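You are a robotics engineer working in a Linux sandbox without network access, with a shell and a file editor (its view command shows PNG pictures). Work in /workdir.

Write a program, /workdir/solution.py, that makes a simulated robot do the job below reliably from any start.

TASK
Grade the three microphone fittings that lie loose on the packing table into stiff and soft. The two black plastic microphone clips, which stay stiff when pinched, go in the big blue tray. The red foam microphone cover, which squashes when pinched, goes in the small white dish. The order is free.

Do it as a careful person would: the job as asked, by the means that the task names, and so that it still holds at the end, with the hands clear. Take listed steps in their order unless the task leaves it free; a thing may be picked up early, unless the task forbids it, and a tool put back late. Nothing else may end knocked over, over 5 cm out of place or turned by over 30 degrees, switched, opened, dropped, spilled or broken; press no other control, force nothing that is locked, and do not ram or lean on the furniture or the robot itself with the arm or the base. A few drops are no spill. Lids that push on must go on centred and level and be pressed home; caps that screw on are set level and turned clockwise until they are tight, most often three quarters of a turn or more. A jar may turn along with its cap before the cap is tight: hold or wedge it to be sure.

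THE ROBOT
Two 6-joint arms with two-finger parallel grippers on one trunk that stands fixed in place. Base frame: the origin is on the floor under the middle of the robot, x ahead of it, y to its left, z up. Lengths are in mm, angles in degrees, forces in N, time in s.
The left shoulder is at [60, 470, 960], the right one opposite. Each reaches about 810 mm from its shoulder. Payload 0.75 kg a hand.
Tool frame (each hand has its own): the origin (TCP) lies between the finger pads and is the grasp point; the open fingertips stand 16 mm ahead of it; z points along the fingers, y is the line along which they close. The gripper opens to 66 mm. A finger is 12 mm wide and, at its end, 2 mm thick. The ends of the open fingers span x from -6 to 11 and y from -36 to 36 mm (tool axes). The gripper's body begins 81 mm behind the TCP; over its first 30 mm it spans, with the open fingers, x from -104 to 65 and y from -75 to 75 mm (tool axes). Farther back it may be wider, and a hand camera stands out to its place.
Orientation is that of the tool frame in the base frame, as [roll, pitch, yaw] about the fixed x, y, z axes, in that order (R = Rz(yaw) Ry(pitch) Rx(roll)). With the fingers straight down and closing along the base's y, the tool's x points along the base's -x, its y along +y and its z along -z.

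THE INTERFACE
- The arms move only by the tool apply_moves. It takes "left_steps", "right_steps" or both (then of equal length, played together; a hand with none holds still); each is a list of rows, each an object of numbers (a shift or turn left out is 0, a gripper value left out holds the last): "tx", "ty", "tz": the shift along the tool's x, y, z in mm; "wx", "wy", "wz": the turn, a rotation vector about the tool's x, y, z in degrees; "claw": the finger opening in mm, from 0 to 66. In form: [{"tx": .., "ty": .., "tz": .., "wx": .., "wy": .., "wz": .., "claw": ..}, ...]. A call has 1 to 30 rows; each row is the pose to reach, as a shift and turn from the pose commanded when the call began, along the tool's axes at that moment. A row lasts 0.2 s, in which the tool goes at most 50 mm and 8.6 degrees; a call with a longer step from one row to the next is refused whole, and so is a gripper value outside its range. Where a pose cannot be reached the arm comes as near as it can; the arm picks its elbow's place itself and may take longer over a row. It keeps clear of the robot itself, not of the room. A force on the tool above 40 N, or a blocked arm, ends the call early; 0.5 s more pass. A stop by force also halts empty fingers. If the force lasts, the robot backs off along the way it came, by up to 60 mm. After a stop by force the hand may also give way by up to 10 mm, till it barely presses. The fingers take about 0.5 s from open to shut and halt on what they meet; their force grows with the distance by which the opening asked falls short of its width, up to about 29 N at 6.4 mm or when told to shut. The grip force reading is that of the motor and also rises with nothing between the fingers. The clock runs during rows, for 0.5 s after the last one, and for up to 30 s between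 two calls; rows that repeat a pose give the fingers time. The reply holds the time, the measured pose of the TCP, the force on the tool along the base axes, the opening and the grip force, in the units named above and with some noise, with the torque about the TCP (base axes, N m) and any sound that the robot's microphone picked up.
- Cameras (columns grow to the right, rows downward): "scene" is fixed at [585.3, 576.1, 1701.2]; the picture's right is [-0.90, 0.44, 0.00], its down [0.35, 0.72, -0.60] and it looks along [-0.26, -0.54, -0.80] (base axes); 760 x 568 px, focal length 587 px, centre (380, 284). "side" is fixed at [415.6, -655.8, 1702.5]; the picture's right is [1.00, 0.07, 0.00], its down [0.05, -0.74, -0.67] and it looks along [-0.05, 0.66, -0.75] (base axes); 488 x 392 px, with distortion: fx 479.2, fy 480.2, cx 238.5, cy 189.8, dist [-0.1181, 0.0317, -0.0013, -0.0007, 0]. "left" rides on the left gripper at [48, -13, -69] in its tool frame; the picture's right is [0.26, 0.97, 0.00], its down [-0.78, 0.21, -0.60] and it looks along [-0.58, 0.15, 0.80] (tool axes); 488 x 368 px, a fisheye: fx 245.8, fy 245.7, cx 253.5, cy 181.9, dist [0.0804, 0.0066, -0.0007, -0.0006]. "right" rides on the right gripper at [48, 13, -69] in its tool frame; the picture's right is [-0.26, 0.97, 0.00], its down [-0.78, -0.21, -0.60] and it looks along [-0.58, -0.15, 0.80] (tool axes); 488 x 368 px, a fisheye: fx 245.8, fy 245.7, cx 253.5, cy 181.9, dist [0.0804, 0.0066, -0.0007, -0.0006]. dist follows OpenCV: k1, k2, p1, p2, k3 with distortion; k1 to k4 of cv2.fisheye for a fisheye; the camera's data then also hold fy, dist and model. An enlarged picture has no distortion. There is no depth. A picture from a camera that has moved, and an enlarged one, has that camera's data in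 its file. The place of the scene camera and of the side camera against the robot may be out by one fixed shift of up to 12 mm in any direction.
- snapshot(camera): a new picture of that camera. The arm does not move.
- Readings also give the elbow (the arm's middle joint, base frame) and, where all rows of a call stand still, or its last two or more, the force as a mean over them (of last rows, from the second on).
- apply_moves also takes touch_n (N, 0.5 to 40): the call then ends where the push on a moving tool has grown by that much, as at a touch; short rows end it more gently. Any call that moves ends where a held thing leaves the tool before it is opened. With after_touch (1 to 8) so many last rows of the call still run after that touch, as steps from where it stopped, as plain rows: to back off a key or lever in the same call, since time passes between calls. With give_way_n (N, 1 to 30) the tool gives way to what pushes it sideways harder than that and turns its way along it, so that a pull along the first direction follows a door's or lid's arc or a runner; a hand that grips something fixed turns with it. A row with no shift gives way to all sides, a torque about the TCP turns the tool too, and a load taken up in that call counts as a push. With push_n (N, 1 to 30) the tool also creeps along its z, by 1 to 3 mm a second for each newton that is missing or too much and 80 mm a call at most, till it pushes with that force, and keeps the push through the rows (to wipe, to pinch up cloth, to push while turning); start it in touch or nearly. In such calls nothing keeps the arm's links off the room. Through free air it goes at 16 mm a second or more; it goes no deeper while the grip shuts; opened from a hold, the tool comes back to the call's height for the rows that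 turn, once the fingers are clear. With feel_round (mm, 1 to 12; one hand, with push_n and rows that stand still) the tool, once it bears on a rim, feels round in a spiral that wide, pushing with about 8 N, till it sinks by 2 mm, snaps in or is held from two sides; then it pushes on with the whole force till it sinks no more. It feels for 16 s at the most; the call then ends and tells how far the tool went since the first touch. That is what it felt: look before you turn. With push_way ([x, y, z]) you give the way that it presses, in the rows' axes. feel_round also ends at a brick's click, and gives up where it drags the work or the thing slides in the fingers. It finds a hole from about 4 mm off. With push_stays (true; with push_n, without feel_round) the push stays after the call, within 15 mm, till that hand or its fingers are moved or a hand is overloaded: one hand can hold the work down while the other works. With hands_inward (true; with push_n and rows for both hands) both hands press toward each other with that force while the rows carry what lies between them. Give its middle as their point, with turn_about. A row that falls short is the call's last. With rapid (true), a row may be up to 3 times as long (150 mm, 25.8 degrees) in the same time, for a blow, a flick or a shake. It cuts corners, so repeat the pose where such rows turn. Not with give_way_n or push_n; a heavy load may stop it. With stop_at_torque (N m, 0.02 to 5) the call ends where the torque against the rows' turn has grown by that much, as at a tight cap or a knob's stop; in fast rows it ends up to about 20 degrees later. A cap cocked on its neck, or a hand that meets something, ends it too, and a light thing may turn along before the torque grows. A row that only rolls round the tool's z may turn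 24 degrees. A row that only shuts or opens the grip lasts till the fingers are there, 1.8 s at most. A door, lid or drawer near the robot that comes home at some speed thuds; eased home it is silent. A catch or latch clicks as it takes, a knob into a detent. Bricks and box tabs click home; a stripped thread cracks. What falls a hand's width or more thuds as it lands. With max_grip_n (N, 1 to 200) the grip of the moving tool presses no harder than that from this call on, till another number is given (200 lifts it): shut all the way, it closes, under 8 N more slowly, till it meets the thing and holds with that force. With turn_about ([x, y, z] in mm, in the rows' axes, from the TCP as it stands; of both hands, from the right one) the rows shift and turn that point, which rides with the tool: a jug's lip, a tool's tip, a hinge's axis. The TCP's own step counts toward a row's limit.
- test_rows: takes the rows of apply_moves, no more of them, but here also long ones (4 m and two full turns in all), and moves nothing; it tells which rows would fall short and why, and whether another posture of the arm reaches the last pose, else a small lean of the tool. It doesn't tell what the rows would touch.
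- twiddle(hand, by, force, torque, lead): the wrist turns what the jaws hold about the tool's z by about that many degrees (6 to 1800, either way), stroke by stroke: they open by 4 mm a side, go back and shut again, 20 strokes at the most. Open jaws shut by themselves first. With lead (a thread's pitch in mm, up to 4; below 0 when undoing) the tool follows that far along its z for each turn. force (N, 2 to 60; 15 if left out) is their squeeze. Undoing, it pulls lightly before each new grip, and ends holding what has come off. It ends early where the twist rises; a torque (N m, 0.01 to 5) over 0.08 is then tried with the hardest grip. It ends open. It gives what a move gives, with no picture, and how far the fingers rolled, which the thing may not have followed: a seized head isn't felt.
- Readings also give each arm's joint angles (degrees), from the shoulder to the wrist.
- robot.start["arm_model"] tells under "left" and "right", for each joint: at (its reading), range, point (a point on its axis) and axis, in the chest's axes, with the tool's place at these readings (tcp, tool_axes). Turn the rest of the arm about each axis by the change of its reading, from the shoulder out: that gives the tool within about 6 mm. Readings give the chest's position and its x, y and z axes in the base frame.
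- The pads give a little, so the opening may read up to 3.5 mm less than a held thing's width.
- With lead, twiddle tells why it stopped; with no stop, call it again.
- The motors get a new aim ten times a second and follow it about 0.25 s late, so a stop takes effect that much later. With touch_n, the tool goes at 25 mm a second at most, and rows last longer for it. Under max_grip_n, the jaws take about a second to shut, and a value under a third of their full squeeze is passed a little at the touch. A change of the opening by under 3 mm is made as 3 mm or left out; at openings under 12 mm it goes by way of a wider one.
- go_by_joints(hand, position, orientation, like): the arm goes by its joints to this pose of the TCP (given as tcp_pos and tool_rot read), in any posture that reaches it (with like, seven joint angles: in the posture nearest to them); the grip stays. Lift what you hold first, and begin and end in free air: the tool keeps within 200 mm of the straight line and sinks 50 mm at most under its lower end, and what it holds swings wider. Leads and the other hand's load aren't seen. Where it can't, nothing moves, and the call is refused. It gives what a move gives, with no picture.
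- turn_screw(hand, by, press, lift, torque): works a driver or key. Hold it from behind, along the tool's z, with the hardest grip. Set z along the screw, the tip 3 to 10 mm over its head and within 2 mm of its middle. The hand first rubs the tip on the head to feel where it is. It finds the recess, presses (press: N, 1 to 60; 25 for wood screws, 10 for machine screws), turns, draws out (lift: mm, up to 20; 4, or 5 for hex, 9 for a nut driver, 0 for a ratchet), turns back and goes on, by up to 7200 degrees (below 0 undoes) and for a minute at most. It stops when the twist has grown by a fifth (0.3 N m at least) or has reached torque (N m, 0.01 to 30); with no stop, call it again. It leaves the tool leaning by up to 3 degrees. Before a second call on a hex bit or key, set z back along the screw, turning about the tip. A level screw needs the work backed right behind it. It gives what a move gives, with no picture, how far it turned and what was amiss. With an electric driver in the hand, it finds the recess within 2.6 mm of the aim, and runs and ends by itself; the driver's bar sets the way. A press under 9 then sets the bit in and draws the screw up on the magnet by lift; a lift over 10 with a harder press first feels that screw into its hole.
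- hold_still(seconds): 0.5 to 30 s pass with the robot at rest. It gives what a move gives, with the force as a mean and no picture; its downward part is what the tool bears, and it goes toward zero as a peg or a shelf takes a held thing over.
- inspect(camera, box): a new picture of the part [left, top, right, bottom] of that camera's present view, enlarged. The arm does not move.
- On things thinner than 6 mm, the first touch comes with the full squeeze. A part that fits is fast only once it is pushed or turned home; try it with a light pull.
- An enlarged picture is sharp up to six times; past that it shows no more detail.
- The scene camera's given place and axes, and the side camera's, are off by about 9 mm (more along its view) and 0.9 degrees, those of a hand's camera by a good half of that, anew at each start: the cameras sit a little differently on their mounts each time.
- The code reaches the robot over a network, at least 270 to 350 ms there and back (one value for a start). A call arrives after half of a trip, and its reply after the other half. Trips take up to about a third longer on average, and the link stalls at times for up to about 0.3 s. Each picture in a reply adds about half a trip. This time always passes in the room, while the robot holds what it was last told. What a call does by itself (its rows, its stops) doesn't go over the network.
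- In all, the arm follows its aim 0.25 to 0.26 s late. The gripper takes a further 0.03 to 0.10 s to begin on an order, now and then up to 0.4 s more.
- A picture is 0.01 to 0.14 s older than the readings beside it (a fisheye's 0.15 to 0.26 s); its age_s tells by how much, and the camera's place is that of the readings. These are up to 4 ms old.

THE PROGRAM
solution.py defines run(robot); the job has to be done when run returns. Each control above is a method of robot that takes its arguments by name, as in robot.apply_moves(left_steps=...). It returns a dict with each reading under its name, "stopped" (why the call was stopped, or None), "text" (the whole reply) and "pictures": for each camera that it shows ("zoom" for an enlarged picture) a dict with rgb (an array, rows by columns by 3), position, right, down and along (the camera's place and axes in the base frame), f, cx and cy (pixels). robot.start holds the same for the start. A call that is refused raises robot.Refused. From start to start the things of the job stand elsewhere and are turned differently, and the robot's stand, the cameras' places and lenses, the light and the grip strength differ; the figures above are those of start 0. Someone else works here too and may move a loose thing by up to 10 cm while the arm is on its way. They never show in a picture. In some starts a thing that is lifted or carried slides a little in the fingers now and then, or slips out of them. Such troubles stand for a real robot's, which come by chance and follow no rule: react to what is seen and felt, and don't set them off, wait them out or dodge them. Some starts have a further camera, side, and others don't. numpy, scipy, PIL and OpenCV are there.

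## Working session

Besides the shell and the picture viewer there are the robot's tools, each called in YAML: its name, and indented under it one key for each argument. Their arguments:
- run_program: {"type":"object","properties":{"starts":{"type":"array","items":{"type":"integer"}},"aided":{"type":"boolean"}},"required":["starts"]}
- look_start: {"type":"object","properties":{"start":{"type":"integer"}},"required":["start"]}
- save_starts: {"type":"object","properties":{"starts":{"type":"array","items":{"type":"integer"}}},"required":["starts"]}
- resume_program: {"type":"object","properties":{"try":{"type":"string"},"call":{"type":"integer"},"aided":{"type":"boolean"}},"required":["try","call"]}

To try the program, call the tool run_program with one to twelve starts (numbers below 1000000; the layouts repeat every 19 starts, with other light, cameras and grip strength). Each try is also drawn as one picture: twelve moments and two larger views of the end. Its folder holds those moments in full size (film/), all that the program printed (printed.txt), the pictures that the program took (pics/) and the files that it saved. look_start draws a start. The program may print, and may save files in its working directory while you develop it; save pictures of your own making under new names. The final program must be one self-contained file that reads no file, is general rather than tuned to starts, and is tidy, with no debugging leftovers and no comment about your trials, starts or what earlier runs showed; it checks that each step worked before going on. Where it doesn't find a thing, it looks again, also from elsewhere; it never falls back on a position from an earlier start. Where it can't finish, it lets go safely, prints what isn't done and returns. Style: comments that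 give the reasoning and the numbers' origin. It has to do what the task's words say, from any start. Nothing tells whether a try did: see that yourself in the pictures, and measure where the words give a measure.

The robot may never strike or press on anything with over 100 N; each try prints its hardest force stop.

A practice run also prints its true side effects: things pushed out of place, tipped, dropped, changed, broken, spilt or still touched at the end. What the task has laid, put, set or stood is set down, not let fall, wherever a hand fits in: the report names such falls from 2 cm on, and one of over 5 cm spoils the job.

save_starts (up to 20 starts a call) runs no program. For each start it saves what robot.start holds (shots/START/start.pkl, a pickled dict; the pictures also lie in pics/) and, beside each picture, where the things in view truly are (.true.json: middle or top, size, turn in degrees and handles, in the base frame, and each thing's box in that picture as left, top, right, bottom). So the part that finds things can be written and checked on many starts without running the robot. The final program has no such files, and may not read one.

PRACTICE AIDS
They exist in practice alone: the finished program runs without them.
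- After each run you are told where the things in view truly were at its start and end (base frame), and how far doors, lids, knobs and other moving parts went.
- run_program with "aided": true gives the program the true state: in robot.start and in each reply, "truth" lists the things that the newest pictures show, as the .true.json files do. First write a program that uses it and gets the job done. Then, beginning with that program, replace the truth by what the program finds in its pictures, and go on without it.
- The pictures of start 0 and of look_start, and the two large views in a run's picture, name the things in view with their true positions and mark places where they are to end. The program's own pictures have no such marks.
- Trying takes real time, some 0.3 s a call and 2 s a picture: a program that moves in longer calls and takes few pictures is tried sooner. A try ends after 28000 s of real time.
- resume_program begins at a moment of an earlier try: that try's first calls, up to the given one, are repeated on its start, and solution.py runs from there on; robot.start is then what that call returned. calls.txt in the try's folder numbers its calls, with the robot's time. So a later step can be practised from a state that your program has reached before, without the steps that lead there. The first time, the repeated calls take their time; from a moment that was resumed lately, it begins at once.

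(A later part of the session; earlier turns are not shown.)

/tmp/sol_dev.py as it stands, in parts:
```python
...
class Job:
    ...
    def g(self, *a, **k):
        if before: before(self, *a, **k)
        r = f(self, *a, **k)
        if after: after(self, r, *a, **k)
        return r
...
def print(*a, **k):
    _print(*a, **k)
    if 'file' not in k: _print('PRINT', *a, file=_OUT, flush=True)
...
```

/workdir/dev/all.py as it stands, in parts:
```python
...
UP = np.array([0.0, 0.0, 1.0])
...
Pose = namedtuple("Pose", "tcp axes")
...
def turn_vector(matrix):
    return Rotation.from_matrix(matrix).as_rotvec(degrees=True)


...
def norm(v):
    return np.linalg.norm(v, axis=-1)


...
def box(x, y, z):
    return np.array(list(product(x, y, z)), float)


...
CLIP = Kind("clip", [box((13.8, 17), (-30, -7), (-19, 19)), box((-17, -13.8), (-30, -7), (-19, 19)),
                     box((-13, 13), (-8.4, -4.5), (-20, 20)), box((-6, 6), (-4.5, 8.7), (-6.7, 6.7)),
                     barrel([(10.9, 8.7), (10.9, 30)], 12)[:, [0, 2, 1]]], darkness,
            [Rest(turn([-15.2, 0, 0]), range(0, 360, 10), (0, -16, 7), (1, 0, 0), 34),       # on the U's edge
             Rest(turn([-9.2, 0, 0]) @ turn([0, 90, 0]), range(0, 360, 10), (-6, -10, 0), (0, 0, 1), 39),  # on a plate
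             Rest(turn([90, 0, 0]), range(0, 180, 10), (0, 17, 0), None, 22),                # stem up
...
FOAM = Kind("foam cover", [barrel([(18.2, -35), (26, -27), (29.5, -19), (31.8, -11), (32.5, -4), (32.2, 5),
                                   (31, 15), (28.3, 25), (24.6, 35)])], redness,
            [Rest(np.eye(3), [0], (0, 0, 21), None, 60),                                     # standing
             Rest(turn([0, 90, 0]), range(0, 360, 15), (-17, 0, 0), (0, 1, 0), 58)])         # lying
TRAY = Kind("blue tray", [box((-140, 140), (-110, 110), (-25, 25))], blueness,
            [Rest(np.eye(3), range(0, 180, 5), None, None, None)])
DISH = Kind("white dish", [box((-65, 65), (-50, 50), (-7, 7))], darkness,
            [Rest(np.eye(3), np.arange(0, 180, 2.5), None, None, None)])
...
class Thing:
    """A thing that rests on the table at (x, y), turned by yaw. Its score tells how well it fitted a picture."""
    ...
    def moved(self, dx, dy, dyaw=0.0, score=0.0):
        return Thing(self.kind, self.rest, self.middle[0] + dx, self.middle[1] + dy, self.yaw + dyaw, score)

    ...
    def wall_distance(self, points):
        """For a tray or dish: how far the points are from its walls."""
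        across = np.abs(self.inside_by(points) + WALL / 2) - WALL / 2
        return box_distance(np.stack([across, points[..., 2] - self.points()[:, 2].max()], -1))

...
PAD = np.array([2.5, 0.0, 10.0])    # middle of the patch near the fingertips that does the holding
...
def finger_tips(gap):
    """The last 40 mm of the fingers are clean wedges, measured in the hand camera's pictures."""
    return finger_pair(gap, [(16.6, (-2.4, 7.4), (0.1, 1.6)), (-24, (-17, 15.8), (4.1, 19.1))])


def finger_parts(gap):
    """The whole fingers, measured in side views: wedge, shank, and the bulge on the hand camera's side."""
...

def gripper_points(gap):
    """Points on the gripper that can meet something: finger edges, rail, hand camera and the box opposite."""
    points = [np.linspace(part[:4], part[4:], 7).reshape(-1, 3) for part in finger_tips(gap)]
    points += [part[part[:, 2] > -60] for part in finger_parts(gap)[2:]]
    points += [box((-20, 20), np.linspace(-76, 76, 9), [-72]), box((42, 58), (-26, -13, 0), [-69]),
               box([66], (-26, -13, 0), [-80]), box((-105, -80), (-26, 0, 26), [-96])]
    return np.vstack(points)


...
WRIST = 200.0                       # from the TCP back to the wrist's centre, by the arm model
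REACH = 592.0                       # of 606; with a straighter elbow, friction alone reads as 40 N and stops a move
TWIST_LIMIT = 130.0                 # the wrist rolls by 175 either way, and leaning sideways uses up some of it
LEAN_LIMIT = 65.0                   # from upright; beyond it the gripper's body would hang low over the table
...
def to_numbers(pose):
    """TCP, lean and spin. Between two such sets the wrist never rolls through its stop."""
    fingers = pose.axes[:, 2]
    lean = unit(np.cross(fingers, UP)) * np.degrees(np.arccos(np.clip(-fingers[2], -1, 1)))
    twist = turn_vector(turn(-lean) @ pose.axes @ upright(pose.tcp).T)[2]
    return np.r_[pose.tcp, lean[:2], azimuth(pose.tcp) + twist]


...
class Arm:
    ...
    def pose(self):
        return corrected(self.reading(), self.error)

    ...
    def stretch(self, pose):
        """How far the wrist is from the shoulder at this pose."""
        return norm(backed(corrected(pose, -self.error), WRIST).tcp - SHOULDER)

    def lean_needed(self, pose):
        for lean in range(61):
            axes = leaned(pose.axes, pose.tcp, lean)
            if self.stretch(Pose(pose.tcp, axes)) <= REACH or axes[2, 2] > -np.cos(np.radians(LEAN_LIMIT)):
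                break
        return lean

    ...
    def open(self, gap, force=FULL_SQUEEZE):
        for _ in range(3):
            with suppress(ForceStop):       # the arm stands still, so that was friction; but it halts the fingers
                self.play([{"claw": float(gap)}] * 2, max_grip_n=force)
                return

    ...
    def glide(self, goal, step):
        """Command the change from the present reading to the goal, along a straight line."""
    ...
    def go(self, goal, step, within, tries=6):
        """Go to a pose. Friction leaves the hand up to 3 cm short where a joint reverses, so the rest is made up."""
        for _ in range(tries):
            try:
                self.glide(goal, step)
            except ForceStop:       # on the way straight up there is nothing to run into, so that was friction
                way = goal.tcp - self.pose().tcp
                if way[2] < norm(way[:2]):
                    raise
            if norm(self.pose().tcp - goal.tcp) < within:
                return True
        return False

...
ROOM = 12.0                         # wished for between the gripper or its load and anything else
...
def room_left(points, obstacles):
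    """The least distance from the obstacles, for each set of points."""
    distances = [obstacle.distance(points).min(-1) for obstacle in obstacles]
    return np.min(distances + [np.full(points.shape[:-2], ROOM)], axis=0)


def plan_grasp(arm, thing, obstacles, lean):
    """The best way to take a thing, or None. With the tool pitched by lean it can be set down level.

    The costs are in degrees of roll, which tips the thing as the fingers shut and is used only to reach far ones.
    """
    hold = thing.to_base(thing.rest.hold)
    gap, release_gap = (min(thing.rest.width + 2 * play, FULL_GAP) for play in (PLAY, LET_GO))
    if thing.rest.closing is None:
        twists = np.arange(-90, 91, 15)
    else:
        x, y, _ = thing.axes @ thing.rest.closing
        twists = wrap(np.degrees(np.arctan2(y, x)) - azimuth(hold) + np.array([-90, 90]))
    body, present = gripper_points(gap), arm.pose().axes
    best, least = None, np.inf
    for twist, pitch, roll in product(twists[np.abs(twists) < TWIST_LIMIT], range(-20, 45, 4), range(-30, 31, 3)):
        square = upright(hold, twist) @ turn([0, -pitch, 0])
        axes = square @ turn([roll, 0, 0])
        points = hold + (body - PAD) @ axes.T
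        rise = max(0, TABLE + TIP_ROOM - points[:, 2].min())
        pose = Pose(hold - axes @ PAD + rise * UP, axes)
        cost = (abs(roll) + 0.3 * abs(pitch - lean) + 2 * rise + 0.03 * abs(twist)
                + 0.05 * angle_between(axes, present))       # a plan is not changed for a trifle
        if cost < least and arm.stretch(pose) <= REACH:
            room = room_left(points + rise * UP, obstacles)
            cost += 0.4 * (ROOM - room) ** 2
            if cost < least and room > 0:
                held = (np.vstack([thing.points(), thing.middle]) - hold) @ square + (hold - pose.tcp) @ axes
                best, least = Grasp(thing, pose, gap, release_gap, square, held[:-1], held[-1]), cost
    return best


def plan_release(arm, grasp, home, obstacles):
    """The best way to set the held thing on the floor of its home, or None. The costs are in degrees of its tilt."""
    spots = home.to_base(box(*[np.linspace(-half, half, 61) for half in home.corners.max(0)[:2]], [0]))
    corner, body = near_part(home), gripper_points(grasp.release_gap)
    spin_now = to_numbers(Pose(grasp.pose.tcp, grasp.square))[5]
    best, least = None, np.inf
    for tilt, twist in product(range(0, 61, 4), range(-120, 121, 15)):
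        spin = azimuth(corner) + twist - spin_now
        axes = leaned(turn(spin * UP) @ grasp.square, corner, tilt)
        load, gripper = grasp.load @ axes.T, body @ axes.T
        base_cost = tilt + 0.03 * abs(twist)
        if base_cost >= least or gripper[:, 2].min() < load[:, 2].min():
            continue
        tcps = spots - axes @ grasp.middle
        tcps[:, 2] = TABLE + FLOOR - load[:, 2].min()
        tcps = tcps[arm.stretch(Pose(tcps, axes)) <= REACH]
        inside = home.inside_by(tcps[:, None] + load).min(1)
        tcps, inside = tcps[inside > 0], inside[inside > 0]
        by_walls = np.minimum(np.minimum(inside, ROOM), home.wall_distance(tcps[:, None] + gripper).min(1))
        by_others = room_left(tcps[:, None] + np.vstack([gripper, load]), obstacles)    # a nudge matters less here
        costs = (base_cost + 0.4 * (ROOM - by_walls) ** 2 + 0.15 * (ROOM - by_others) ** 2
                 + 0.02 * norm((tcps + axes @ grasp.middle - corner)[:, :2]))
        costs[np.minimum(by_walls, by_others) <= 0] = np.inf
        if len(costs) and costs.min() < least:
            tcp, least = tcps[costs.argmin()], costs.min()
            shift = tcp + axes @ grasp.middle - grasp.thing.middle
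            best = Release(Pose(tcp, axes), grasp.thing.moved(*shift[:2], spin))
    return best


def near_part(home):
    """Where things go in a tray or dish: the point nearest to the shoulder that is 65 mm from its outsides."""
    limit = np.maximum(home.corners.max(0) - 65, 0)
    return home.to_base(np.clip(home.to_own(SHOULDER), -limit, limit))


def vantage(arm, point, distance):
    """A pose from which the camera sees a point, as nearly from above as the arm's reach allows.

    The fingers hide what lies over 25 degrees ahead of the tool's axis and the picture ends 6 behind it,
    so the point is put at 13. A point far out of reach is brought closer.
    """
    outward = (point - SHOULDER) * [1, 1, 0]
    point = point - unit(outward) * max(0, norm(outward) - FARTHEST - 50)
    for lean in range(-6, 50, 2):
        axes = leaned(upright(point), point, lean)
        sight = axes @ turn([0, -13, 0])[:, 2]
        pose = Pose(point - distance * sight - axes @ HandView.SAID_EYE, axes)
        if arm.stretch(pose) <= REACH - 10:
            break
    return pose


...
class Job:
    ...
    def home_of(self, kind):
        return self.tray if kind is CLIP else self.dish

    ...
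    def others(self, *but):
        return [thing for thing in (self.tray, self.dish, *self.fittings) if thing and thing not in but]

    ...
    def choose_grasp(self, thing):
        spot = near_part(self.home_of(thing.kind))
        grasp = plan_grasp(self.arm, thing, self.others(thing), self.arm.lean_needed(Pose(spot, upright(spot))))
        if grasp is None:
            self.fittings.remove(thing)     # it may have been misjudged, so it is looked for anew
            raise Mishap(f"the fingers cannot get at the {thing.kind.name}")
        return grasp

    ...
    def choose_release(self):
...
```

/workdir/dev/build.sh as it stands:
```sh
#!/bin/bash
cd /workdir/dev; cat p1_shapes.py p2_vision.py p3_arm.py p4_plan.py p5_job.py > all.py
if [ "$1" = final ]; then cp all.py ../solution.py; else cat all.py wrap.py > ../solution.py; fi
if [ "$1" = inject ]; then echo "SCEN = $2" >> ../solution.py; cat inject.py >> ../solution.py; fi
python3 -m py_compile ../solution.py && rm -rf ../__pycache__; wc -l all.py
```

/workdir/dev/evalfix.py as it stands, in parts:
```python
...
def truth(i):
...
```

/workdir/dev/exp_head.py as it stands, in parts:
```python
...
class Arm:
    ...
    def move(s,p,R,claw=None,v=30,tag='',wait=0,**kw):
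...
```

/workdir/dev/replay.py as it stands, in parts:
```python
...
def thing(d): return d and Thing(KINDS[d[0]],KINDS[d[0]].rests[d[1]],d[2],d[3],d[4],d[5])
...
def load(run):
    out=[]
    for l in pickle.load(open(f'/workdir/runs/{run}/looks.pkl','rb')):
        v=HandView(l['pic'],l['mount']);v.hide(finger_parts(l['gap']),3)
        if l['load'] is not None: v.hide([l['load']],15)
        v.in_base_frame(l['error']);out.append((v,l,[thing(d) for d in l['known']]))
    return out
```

```bash
cd /workdir/dev; mkdir -p bak015; cp p?_*.py bak015/; python3 evalplan.py > /tmp/plan_old.txt; python3 - <<'E'
def sub(f,a,b):
    s=open(f).read(); assert s.count(a)==1,(f,a,s.count(a)); open(f,'w').write(s.replace(a,b))
sub('p1_shapes.py','''def gripper_points(gap):
    """Points on the gripper that can meet something: finger edges, rail, hand camera and the box opposite."""
    points = [np.linspace(part[:4], part[4:], 7).reshape(-1, 3) for part in finger_tips(gap)]
    points += [part[part[:, 2] > -60] for part in finger_parts(gap)[2:]]
    points += [box((-20, 20), np.linspace(-76, 76, 9), [-72]), box((42, 58), (-26, -13, 0), [-69]),
               box([66], (-26, -13, 0), [-80]), box((-105, -80), (-26, 0, 26), [-96])]
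    return np.vstack(points)
''','''# Points on the gripper's body that can meet something: the rail, the hand camera and the box opposite.
BODY = np.vstack([box((-20, 20), np.linspace(-76, 76, 9), [-72]), box((42, 58), (-26, -13, 0), [-69]),
                  box([66], (-26, -13, 0), [-80]), box((-105, -80), (-26, 0, 26), [-96])])


def gripper_points(gap):
    """Points along the fingers' edges and on the body."""
    edges = [np.linspace(part[:4], part[4:], 7).reshape(-1, 3) for part in finger_tips(gap)]
    return np.vstack(edges + [part[part[:, 2] > -60] for part in finger_parts(gap)[2:]] + [BODY])
''')
sub('p3_arm.py','''REACH = 592.0                       # of 606; with a straighter elbow, friction alone reads as 40 N and stops a move
''','''# The wrist can be 606 from the shoulder. But the straighter the elbow, the larger the force that its friction
# reads as: from about 580 on that can pass 40 N and stop a move. So the arm goes so far only to take or leave a thing.
REACH, EASY_REACH = 590.0, 572.0
''')
sub('p3_arm.py','''<= REACH or axes[2, 2]''','''<= EASY_REACH or axes[2, 2]''')
sub('p3_arm.py','''        for _ in range(tries):
            try:
                self.glide(goal, step)
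            except ForceStop:       # on the way straight up there is nothing to run into, so that was friction
                way = goal.tcp - self.pose().tcp
                if way[2] < norm(way[:2]):
                    raise
''','''        for _ in range(tries):
            way = goal.tcp - self.pose().tcp
            try:
                self.glide(goal, step)
            except ForceStop:       # on the way straight up there is nothing to run into, so that was friction
                if way[2] < norm(way[:2]):
                    raise
''')
sub('p4_plan.py','''        if cost < least and arm.stretch(pose) <= REACH:
            room = room_left(points + rise * UP, obstacles)
            cost += 0.4 * (ROOM - room) ** 2
''','''        if cost < least and arm.stretch(pose) <= REACH:
            room = room_left(points + rise * UP, obstacles)
            cost += 0.4 * (ROOM - room) ** 2 + strain(arm.stretch(pose))
''')
sub('p4_plan.py','''def plan_grasp(''','''def strain(stretch):
    """The cost of a straight elbow. A degree of lean gains 3 mm, so pitch is cheaper than this; roll and tilt not."""
    return 0.2 * np.maximum(stretch - EASY_REACH, 0)


def plan_grasp(''')
sub('p4_plan.py','''    corner, body = near_part(home), gripper_points(grasp.release_gap)
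''','''    corner, hand = near_part(home), gripper_points(grasp.release_gap)
''')
sub('p4_plan.py','''product(range(0, 61, 4), range(-120, 121, 15))''','''product(sorted(range(-20, 61, 4), key=abs), range(-120, 121, 15))''')
sub('p4_plan.py','''        load, gripper = grasp.load @ axes.T, body @ axes.T
        base_cost = tilt + 0.03''','''        load, gripper = grasp.load @ axes.T, hand @ axes.T
        base_cost = abs(tilt) + 0.03''')
sub('p4_plan.py','''        by_walls = np.minimum(np.minimum(inside, ROOM), home.wall_distance(tcps[:, None] + gripper).min(1))
''','''        by_walls = np.min([inside, home.wall_distance(tcps[:, None] + gripper).min(1),
                           room_left(tcps[:, None] + BODY @ axes.T, [home])], axis=0)    # only fingers go inside
''')
sub('p4_plan.py','''                 + 0.02 * norm((tcps + axes @ grasp.middle - corner)[:, :2]))''','''                 + strain(arm.stretch(Pose(tcps, axes))) + 0.02 * norm((tcps + axes @ grasp.middle - corner)[:, :2]))''')
sub('p4_plan.py','''<= REACH - 10:''','''<= EASY_REACH:''')
sub('p4_plan.py','''    body, present = gripper_points(gap), arm.pose().axes''','''    hand, present = gripper_points(gap), arm.pose().axes''')
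sub('p4_plan.py','''(body - PAD)''','''(hand - PAD)''')
E
./build.sh; awk 'length>120' all.py; cat > evalplan.py <<'E'
import pickle,json,glob,sys,time
exec(open(sys.argv[1] if len(sys.argv)>1 else 'all.py').read());exec('def truth'+open('evalfix.py').read().split("def truth")[1].split("if __name__")[0])
from multiprocessing import Pool
class R: pass
def one(a):
    i,order,shift=a
    T=truth(i);r=R();r.start=pickle.load(open(f'../shots/{i}/start.pkl','rb'));j=Job(r)
    mk=lambda k,t:Thing(k,k.rests[0],*t['centre'][:2],t.get('yaw',0))
    j.tray,j.dish=mk(TRAY,T['tray'][0]).moved(*shift),mk(DISH,T['dish'][0]);j.fittings=[mk(FOAM,T['foam'][0])]+[mk(CLIP,t) for t in T['clip'][:2]][::order]
    o=[];t0=time.time();j.put_back=lambda:None
    for t in list(j.fittings):
        try: g=j.choose_grasp(t);j.fittings.remove(t);j.grasp=g;rel=j.choose_release()
        except Mishap as m: o.append(str(m));continue
        rg=room_left(g.pose.tcp+gripper_points(g.gap)@g.pose.axes.T,j.others());P=rel.pose.tcp+gripper_points(g.release_gap)@rel.pose.axes.T;h=j.home_of(t.kind);rr=h.wall_distance(P).min();ro=room_left(np.vstack([P,rel.thing.points()]),j.others(h))
        n=to_numbers(g.pose);m=to_numbers(rel.pose)
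        o.append('l%2.0f r%3.0f rm%2.0f D%3.0f > (%3.0f,%4.0f) l%2.0f t%2.0f D%3.0f w%2.0f o%2.0f'%(norm(n[3:5]),turn_vector(g.square.T@g.pose.axes)[0],rg,j.arm.stretch(g.pose),m[0],m[1],norm(m[3:5]),np.degrees(np.arccos(min(1,(rel.pose.axes@g.square.T)[2,2]))),j.arm.stretch(rel.pose),rr,ro))
        j.fittings.append(rel.thing);j.grasp=None
    return '%2d %2d '%(i,order)+' | '.join(o[1:])+' | '+o[0][:16]+' %.0fs'%(time.time()-t0)
if __name__=='__main__':
    jobs=[(i,o,(0,0)) for i in range(19) for o in (1,-1)] if len(sys.argv)<3 else [(i,o,s) for i in (7,11,15) for s in ((0,-100),(70,-70),(100,0),(35,-35)) for o in (1,-1)]
    for l in Pool(4).map(one,jobs): print(l)
E
cat bak015/p?_*.py > /tmp/all_old.py; python3 evalplan.py /tmp/all_old.py > /tmp/plan_old.txt; python3 evalplan.py > /tmp/plan_new.txt; echo OLD; awk '$1==7||$1==11||$1==15||$1==13||$1==4||$1==17' /tmp/plan_old.txt; echo NEW; cat /tmp/plan_new.txt
```

```text
1247 all.py
OLD
 4  1 l24 r  0 rm12 D474 > (492, -72) l36 t12 D591 w10 o12 | l32 r -3 rm12 D592 > (424, -81) l32 t 0 D565 w13 o12 | l 0 r  0 rm12 D4 4s
 4 -1 l32 r -3 rm12 D592 > (490, -73) l36 t 4 D592 w10 o12 | l24 r  0 rm12 D474 > (421, -77) l24 t 0 D588 w13 o12 | l 0 r  0 rm12 D4 4s
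 7  1 l32 r  0 rm12 D531 > (539, -71) l48 t16 D588 w10 o12 | l36 r 18 rm12 D592 > (470, -74) l32 t 0 D590 w10 o12 | l 0 r  0 rm12 D5 3s
 7 -1 l36 r 18 rm12 D592 > (521,-112) l52 t20 D592 w11 o12 | l32 r  0 rm12 D531 > (471, -80) l32 t 0 D591 w10 o12 | l 0 r  0 rm12 D5 6s
11  1 l32 r  0 rm12 D498 > (521,-112) l52 t20 D592 w11 o12 | l44 r  0 rm12 D592 > (477, -89) l44 t 0 D587 w 9 o 8 | l 0 r  0 rm12 D5 6s
11 -1 l44 r  0 rm12 D592 > (535,-110) l56 t12 D591 w11 o12 | l32 r  0 rm12 D498 > (470, -74) l32 t 0 D590 w10 o 7 | l 0 r  0 rm12 D5 5s
13  1 l24 r  0 rm12 D500 > (492, -72) l36 t12 D591 w10 o12 | l24 r  0 rm12 D523 > (421, -77) l24 t 0 D588 w13 o12 | l 0 r  0 rm12 D4 3s
13 -1 l24 r  0 rm12 D523 > (492, -72) l36 t12 D591 w10 o12 | l24 r  0 rm12 D500 > (421, -77) l24 t 0 D588 w13 o12 | l 0 r  0 rm12 D4 4s
15  1 l24 r  0 rm12 D474 > (492, -77) l36 t12 D591 w13 o12 | l26 r  9 rm10 D592 > (421, -77) l24 t 0 D588 w13 o12 | l 0 r  0 rm12 D4 3s
15 -1 l26 r  9 rm10 D592 > (492, -72) l36 t12 D591 w10 o12 | l24 r  0 rm12 D474 > (421, -81) l24 t 0 D591 w13 o12 | l 0 r  0 rm12 D4 4s
17  1 l12 r  0 rm12 D493 > (413, -85) l24 t12 D592 w12 o12 | l24 r -3 rm12 D590 > (443, -28) l24 t 0 D561 w13 o12 | l 0 r  0 rm12 D4 3s
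17 -1 l24 r -3 rm12 D590 > (487, -21) l24 t 0 D588 w13 o12 | l12 r  0 rm12 D493 > (423, -28) l12 t 0 D591 w19 o12 | l 0 r  0 rm12 D4 2s
NEW
 0  1 l20 r  0 rm12 D413 > (486, -28) l24 t 4 D589 w12 o12 | l20 r  0 rm12 D506 > (414, -43) l20 t 0 D573 w12 o12 | l 0 r  0 rm12 D4 4s
 0 -1 l20 r  0 rm12 D506 > (486, -28) l24 t 4 D589 w12 o12 | l20 r  0 rm12 D413 > (414, -43) l20 t 0 D573 w12 o12 | l 0 r  0 rm12 D4 3s
 1  1 l 8 r  0 rm12 D456 > (478,  42) l12 t 4 D579 w14 o12 | l 8 r  0 rm12 D536 > (418,  24) l 8 t 0 D562 w17 o12 | l 0 r  0 rm12 D4 4s
 1 -1 l 8 r  0 rm12 D536 > (478,  42) l12 t 4 D579 w14 o12 | l 8 r  0 rm12 D456 > (418,  24) l 8 t 0 D562 w17 o12 | l 0 r  0 rm12 D4 4s
 2  1 l20 r  0 rm12 D442 > (479, -10) l24 t 4 D583 w13 o12 | l20 r  0 rm12 D532 > (422, -36) l20 t 0 D569 w16 o12 | l 0 r  0 rm12 D4 4s
 2 -1 l20 r  0 rm12 D532 > (486, -28) l24 t 4 D589 w12 o12 | l20 r  0 rm12 D442 > (415, -40) l20 t 0 D571 w12 o11 | l 0 r  0 rm12 D4 4s
 3  1 l20 r  0 rm12 D412 > (479, -10) l24 t 4 D583 w13 o12 | l20 r  0 rm12 D556 > (422, -36) l20 t 0 D569 w16 o12 | l 0 r  0 rm12 D4 4s
 3 -1 l20 r  0 rm12 D556 > (486, -28) l24 t 4 D589 w12 o12 | l20 r  0 rm12 D412 > (415, -40) l20 t 0 D571 w12 o11 | l 0 r  0 rm12 D4 4s
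 4  1 l32 r  0 rm12 D456 > (486, -73) l36 t 4 D589 w10 o12 | l36 r -3 rm12 D588 > (425, -77) l36 t 0 D569 w12 o12 | l 0 r  0 rm12 D4 5s
 4 -1 l36 r -3 rm12 D588 > (405, -65) l33 t 4 D581 w 9 o12 | l32 r  0 rm12 D456 > (464, -81) l32 t 0 D588 w13 o10 | l 0 r  0 rm12 D4 6s
 5  1 l32 r  0 rm12 D509 > (490, -74) l40 t 8 D581 w13 o12 | l32 r  0 rm12 D573 > (428, -85) l32 t 0 D571 w13 o12 | l 0 r  0 rm12 D4 4s
 5 -1 l32 r  0 rm12 D573 > (490, -74) l40 t 8 D581 w13 o12 | l32 r  0 rm12 D509 > (428, -85) l32 t 0 D571 w13 o12 | l 0 r  0 rm12 D4 3s
 6  1 l28 r  0 rm12 D407 > (532, -42) l36 t 8 D589 w15 o12 | l28 r  0 rm12 D525 > (467, -49) l28 t 0 D582 w11 o12 | l 0 r  0 rm12 D5 4s
 6 -1 l28 r  0 rm12 D525 > (541, -23) l36 t 8 D587 w 9 o12 | l28 r  0 rm12 D407 > (472, -35) l28 t 0 D570 w13 o12 | l 0 r  0 rm12 D5 5s
 7  1 l40 r  0 rm12 D523 > (546, -72) l52 t12 D585 w 5 o12 | l44 r 21 rm12 D582 > (473, -81) l36 t 4 D581 w12 o12 | l 0 r  0 rm12 D5 9s
 7 -1 l44 r 21 rm12 D582 > (527, -67) l44 t 4 D588 w 3 o12 | l40 r  0 rm12 D523 > (471, -80) l36 t 4 D578 w 9 o10 | l 0 r  0 rm12 D5 12s
 8  1 l20 r  0 rm12 D404 > (479, -10) l24 t 4 D583 w13 o12 | l20 r  0 rm12 D492 > (417, -23) l20 t 0 D556 w12 o12 | l 0 r  0 rm12 D4 4s
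 8 -1 l20 r  0 rm12 D492 > (479, -10) l24 t 4 D583 w13 o12 | l20 r  0 rm12 D404 > (417, -23) l20 t 0 D556 w12 o12 | l 0 r  0 rm12 D4 4s
 9  1 l 4 r  0 rm12 D575 > (452,-102) l36 t32 D586 w12 o12 | l35 r 15 rm12 D580 > (411, -69) l32 t 0 D584 w13 o12 | l 0 r  0 rm12 D4 6s
 9 -1 l35 r 15 rm12 D580 > (486, -73) l36 t 4 D589 w10 o12 | l 4 r  0 rm12 D575 > (419, -55) l20 t16 D584 w12 o12 | l 0 r  0 rm12 D4 5s
10  1 l32 r  0 rm12 D395 > (490, -74) l40 t 8 D581 w13 o12 | l32 r  0 rm12 D557 > (428, -85) l32 t 0 D571 w13 o12 | l 0 r  0 rm12 D4 4s
10 -1 l32 r  0 rm12 D557 > (490, -74) l40 t 8 D581 w13 o12 | l32 r  0 rm12 D395 > (428, -85) l32 t 0 D571 w13 o12 | l 0 r  0 rm12 D4 3s
11  1 l40 r  0 rm12 D489 > (527, -67) l44 t 4 D588 w 3 o12 | l44 r -3 rm12 D583 > (469, -90) l40 t 4 D578 w 7 o12 | l 0 r  0 rm12 D5 12s
11 -1 l44 r -3 rm12 D583 > (541, -69) l48 t 4 D589 w 4 o12 | l40 r  0 rm12 D489 > (473, -81) l36 t 4 D581 w12 o12 | l 0 r  0 rm12 D5 10s
12  1 l20 r  0 rm12 D443 > (479, -10) l24 t 4 D583 w13 o12 | l20 r  0 rm12 D538 > (417, -23) l20 t 0 D556 w12 o12 | l 0 r  0 rm12 D4 4s
12 -1 l20 r  0 rm12 D538 > (479, -10) l24 t 4 D583 w13 o12 | l20 r  0 rm12 D443 > (417, -23) l20 t 0 D556 w12 o12 | l 0 r  0 rm12 D4 4s
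13  1 l32 r  0 rm12 D472 > (486, -73) l36 t 4 D589 w10 o12 | l32 r  0 rm12 D502 > (424, -81) l32 t 0 D565 w13 o12 | l 0 r  0 rm12 D4 5s
13 -1 l32 r  0 rm12 D502 > (486, -73) l36 t 4 D589 w10 o12 | l32 r  0 rm12 D472 > (424, -81) l32 t 0 D565 w13 o12 | l 0 r  0 rm12 D4 5s
14  1 l20 r  0 rm12 D430 > (479, -10) l24 t 4 D583 w13 o12 | l20 r  0 rm12 D480 > (417, -23) l20 t 0 D556 w12 o12 | l 0 r  0 rm12 D4 4s
14 -1 l20 r  0 rm12 D480 > (479, -10) l24 t 4 D583 w13 o12 | l20 r  0 rm12 D430 > (417, -23) l20 t 0 D556 w12 o12 | l 0 r  0 rm12 D4 4s
15  1 l32 r  0 rm12 D445 > (490, -74) l40 t 8 D581 w13 o12 | l27 r 12 rm12 D581 > (417, -66) l24 t 0 D580 w11 o12 | l 0 r  0 rm12 D4 4s
15 -1 l27 r 12 rm12 D581 > (489, -72) l36 t12 D588 w10 o12 | l32 r  0 rm12 D445 > (428, -85) l32 t 0 D571 w13 o12 | l 0 r  0 rm12 D4 5s
16  1 l29 r -6 rm10 D571 > (492, -27) l28 t 0 D584 w16 o12 | l20 r  0 rm12 D552 > (417, -23) l20 t 0 D556 w12 o12 | l 0 r  0 rm12 D4 3s
16 -1 l20 r  0 rm12 D552 > (479, -10) l24 t 4 D583 w13 o12 | l29 r -6 rm10 D571 > (425, -44) l28 t 0 D550 w15 o12 | l 0 r  0 rm12 D4 4s
17  1 l20 r  0 rm12 D475 > (486, -28) l24 t 4 D589 w12 o12 | l28 r -3 rm12 D586 > (424, -60) l28 t 0 D561 w14 o12 | l 0 r  0 rm12 D4 2s
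17 -1 l28 r -3 rm12 D586 > (486, -20) l28 t 0 D575 w11 o12 | l20 r  0 rm12 D475 > (426, -36) l20 t 0 D571 w19 o12 | l 0 r  0 rm12 D4 2s
18  1 l20 r  0 rm12 D423 > (479, -10) l24 t 4 D583 w13 o12 | l20 r  0 rm12 D555 > (417, -23) l20 t 0 D556 w12 o12 | l 0 r  0 rm12 D4 3s
18 -1 l20 r  0 rm12 D555 > (479, -10) l24 t 4 D583 w13 o12 | l20 r  0 rm12 D423 > (417, -23) l20 t 0 D556 w12 o12 | l 0 r  0 rm12 D4 2s
```

```bash
cd /workdir/dev; awk '$1==9' /tmp/plan_old.txt; echo MOVED OLD; python3 evalplan.py /tmp/all_old.py m; echo MOVED NEW; python3 evalplan.py all.py m
```

```text
 9  1 l12 r  0 rm12 D589 > (444,-115) l36 t24 D591 w16 o12 | l34 r 12 rm12 D591 > (411, -74) l32 t 0 D587 w13 o12 | l 0 r  0 rm12 D4 5s
 9 -1 l34 r 12 rm12 D591 > (490, -73) l36 t 4 D592 w10 o12 | l12 r  0 rm12 D589 > (416, -60) l19 t 8 D591 w12 o12 | l 0 r  0 rm12 D4 3s
MOVED OLD
 7  1 l44 r  0 rm12 D519 > (529,-146) l67 t24 D592 w 1 o12 | l48 r 21 rm12 D582 > (443,-148) l48 t 4 D590 w 0 o12 | l 0 r  0 rm12 D5 5s
 7 -1 l48 r 21 rm12 D582 > (443,-148) l48 t 4 D590 w 0 o12 | l44 r  0 rm12 D519 > (529,-146) l67 t24 D592 w 1 o 5 | l 0 r  0 rm12 D5 5s
 7  1 l44 r  0 rm12 D519 > (526,-117) l63 t20 D577 w 1 o12 | the hand cannot reach into the blue tray | l 0 r  0 rm12 D5 4s
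 7 -1 l48 r 21 rm12 D582 > (507,-114) l52 t 8 D588 w 0 o12 | l44 r  0 rm12 D519 > (562,-116) l67 t24 D590 w 0 o 1 | l 0 r  0 rm12 D5 4s
 7  1 l44 r  0 rm12 D519 > (631, -52) l68 t24 D590 w 1 o12 | l48 r 21 rm12 D582 > (552, -48) l44 t 0 D582 w 1 o12 | l 0 r  0 rm12 D5 7s
 7 -1 l48 r 21 rm12 D582 > (536,-105) l56 t12 D592 w 0 o12 | l44 r  0 rm12 D519 > (571, -63) l52 t 8 D591 w 2 o10 | l 0 r  0 rm12 D5 7s
 7  1 l44 r  0 rm12 D519 > (576, -82) l63 t20 D579 w 1 o12 | l48 r 21 rm12 D582 > (500,-101) l44 t 0 D588 w 1 o12 | l 0 r  0 rm12 D5 9s
 7 -1 l48 r 21 rm12 D582 > (532,-142) l68 t24 D588 w 2 o12 | l44 r  0 rm12 D519 > (502,-104) l48 t 4 D587 w 3 o10 | l 0 r  0 rm12 D5 9s
11  1 l44 r  0 rm12 D485 > (443,-148) l48 t 4 D590 w 0 o12 | l44 r  0 rm12 D592 > (529,-146) l67 t24 D592 w 1 o 5 | l 0 r  0 rm12 D5 5s
11 -1 l44 r  0 rm12 D592 > (529,-146) l67 t24 D592 w 1 o12 | l44 r  0 rm12 D485 > (443,-148) l48 t 4 D590 w 0 o12 | l 0 r  0 rm12 D5 5s
11  1 l44 r  0 rm12 D485 > (507,-114) l52 t 8 D588 w 0 o12 | l44 r  0 rm12 D592 > (562,-116) l67 t24 D590 w 0 o 1 | l 0 r  0 rm12 D5 4s
11 -1 l44 r  0 rm12 D592 > (526,-117) l63 t20 D577 w 1 o12 | the hand cannot reach into the blue tray | l 0 r  0 rm12 D5 4s
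11  1 l44 r  0 rm12 D485 > (601, -70) l69 t28 D591 w 0 o 1 | l44 r  0 rm12 D592 > (558, -85) l52 t 8 D592 w 2 o 6 | l 0 r  0 rm12 D5 7s
11 -1 l44 r  0 rm12 D592 > (631, -52) l68 t24 D590 w 1 o12 | l44 r  0 rm12 D485 > (552, -48) l44 t 0 D582 w 1 o12 | l 0 r  0 rm12 D5 8s
11  1 l44 r  0 rm12 D485 > (532,-142) l68 t24 D588 w 2 o12 | l44 r  0 rm12 D592 > (502,-104) l48 t 4 D587 w 3 o10 | l 0 r  0 rm12 D5 9s
11 -1 l44 r  0 rm12 D592 > (576, -82) l63 t20 D579 w 1 o12 | l44 r  0 rm12 D485 > (500,-101) l44 t 0 D588 w 1 o12 | l 0 r  0 rm12 D5 10s
15  1 l44 r  0 rm12 D406 > (496,-163) l64 t20 D591 w 2 o12 | l45 r  9 rm12 D592 > (416,-172) l48 t 4 D591 w 1 o12 | l 0 r  0 rm12 D4 9s
15 -1 l45 r  9 rm12 D592 > (481,-156) l56 t12 D592 w 1 o12 | l44 r  0 rm12 D406 > (421,-172) l52 t 8 D583 w 3 o12 | l 0 r  0 rm12 D4 8s
15  1 l44 r  0 rm12 D406 > (553,-117) l63 t20 D591 w 1 o12 | l45 r  9 rm12 D592 > (478,-117) l44 t 0 D588 w 1 o10 | l 0 r  0 rm12 D4 7s
15 -1 l45 r  9 rm12 D592 > (526,-137) l69 t28 D591 w 0 o12 | l44 r  0 rm12 D406 > (473,-154) l56 t12 D585 w 1 o12 | l 0 r  0 rm12 D4 7s
15  1 l44 r  0 rm12 D406 > (519, -70) l44 t 0 D582 w 4 o10 | l26 r  9 rm10 D592 > (487,-122) l48 t24 D592 w 1 o 7 | l 0 r  0 rm12 D4 11s
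15 -1 l26 r  9 rm10 D592 > (498, -43) l37 t16 D581 w 0 o12 | l44 r  0 rm12 D406 > (550, -81) l52 t 8 D591 w 4 o 5 | l 0 r  0 rm12 D4 7s
15  1 l40 r  0 rm12 D419 > (491,-159) l60 t20 D592 w14 o12 | l41 r  9 rm12 D591 > (449,-102) l40 t 0 D592 w 6 o 0 | l 0 r  0 rm12 D4 8s
15 -1 l41 r  9 rm12 D591 > (488,-161) l60 t20 D591 w 6 o12 | l40 r  0 rm12 D419 > (459,-114) l40 t 0 D586 w 7 o12 | l 0 r  0 rm12 D4 5s
MOVED NEW
 7  1 l44 r  0 rm12 D519 > (525,-146) l67 t24 D590 w 1 o12 | l48 r 21 rm12 D582 > (447,-145) l48 t 4 D583 w 0 o12 | l 0 r  0 rm12 D5 5s
 7 -1 l48 r 21 rm12 D582 > (447,-145) l48 t 4 D583 w 0 o12 | l44 r  0 rm12 D519 > (495,-163) l64 t20 D590 w 1 o 3 | l 0 r  0 rm12 D5 5s
 7  1 l44 r  0 rm12 D519 > (526,-117) l63 t20 D577 w 1 o12 | the hand cannot reach into the blue tray | l 0 r  0 rm12 D5 4s
 7 -1 l48 r 21 rm12 D582 > (507,-114) l52 t 8 D588 w 0 o12 | l44 r  0 rm12 D519 > (507,-162) l76 t32 D580 w 0 o 1 | l 0 r  0 rm12 D5 4s
 7  1 l44 r  0 rm12 D519 > (631, -52) l68 t24 D590 w 1 o12 | l48 r 21 rm12 D582 > (552, -48) l44 t 0 D582 w 1 o12 | l 0 r  0 rm12 D5 8s
 7 -1 l48 r 21 rm12 D582 > (525,-101) l73 t36 D590 w 0 o12 | l44 r  0 rm12 D519 > (582, -72) l66 t24 D587 w 3 o 6 | l 0 r  0 rm12 D5 7s
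 7  1 l44 r  0 rm12 D519 > (565, -82) l63 t20 D572 w 1 o12 | l48 r 21 rm12 D582 > (500,-101) l44 t 0 D588 w 1 o 6 | l 0 r  0 rm12 D5 10s
 7 -1 l48 r 21 rm12 D582 > (471,-156) l60 t16 D587 w 1 o12 | l44 r  0 rm12 D519 > (502,-104) l48 t 4 D587 w 3 o12 | l 0 r  0 rm12 D5 9s
11  1 l44 r  0 rm12 D485 > (447,-145) l48 t 4 D583 w 0 o12 | l44 r -3 rm12 D583 > (495,-163) l64 t20 D590 w 1 o 3 | l 0 r  0 rm12 D5 5s
11 -1 l44 r -3 rm12 D583 > (525,-146) l67 t24 D590 w 1 o12 | l44 r  0 rm12 D485 > (447,-145) l48 t 4 D583 w 0 o12 | l 0 r  0 rm12 D5 5s
11  1 l44 r  0 rm12 D485 > (507,-114) l52 t 8 D588 w 0 o12 | l44 r -3 rm12 D583 > (507,-162) l76 t32 D580 w 0 o 1 | l 0 r  0 rm12 D5 4s
11 -1 l44 r -3 rm12 D583 > (526,-117) l63 t20 D577 w 1 o12 | the hand cannot reach into the blue tray | l 0 r  0 rm12 D5 4s
11  1 l44 r  0 rm12 D485 > (525,-101) l73 t36 D590 w 0 o12 | l44 r -3 rm12 D583 > (582, -72) l66 t24 D587 w 3 o 6 | l 0 r  0 rm12 D5 7s
11 -1 l44 r -3 rm12 D583 > (631, -52) l68 t24 D590 w 1 o12 | l44 r  0 rm12 D485 > (552, -48) l44 t 0 D582 w 1 o12 | l 0 r  0 rm12 D5 8s
11  1 l44 r  0 rm12 D485 > (471,-156) l60 t16 D587 w 1 o12 | l44 r -3 rm12 D583 > (502,-104) l48 t 4 D587 w 3 o12 | l 0 r  0 rm12 D5 10s
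11 -1 l44 r -3 rm12 D583 > (565, -82) l63 t20 D572 w 1 o12 | l44 r  0 rm12 D485 > (500,-101) l44 t 0 D588 w 1 o 6 | l 0 r  0 rm12 D5 9s
15  1 l44 r  0 rm12 D406 > (489,-163) l64 t20 D587 w 2 o12 | l45 r 12 rm12 D581 > (417,-150) l44 t 0 D583 w 1 o12 | l 0 r  0 rm12 D4 9s
15 -1 l45 r 12 rm12 D581 > (478,-133) l62 t20 D587 w 1 o12 | l44 r  0 rm12 D406 > (418,-172) l52 t 8 D581 w 3 o12 | l 0 r  0 rm12 D4 8s
15  1 l44 r  0 rm12 D406 > (563,-116) l67 t24 D590 w 1 o12 | l45 r 12 rm12 D581 > (478,-117) l44 t 0 D588 w 1 o12 | l 0 r  0 rm12 D4 7s
15 -1 l45 r 12 rm12 D581 > (450,-154) l73 t36 D587 w 0 o12 | l44 r  0 rm12 D406 > (517,-117) l63 t20 D569 w 1 o12 | l 0 r  0 rm12 D4 7s
15  1 l44 r  0 rm12 D406 > (581, -70) l60 t16 D589 w 3 o12 | l27 r 12 rm12 D581 > (516, -74) l40 t16 D589 w 4 o12 | l 0 r  0 rm12 D4 10s
15 -1 l27 r 12 rm12 D581 > (498, -43) l37 t16 D581 w 0 o12 | l44 r  0 rm12 D406 > (546, -81) l52 t 8 D589 w 4 o 4 | l 0 r  0 rm12 D4 7s
15  1 l44 r  0 rm12 D406 > (517,-103) l52 t 8 D589 w 3 o12 | l45 r 12 rm11 D581 > (459,-115) l40 t 4 D588 w 9 o12 | l 0 r  0 rm12 D4 7s
15 -1 l45 r 12 rm11 D581 > (509, -81) l44 t 0 D579 w 1 o12 | l44 r  0 rm12 D406 > (459,-114) l40 t 4 D587 w 6 o11 | l 0 r  0 rm12 D4 5s
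```

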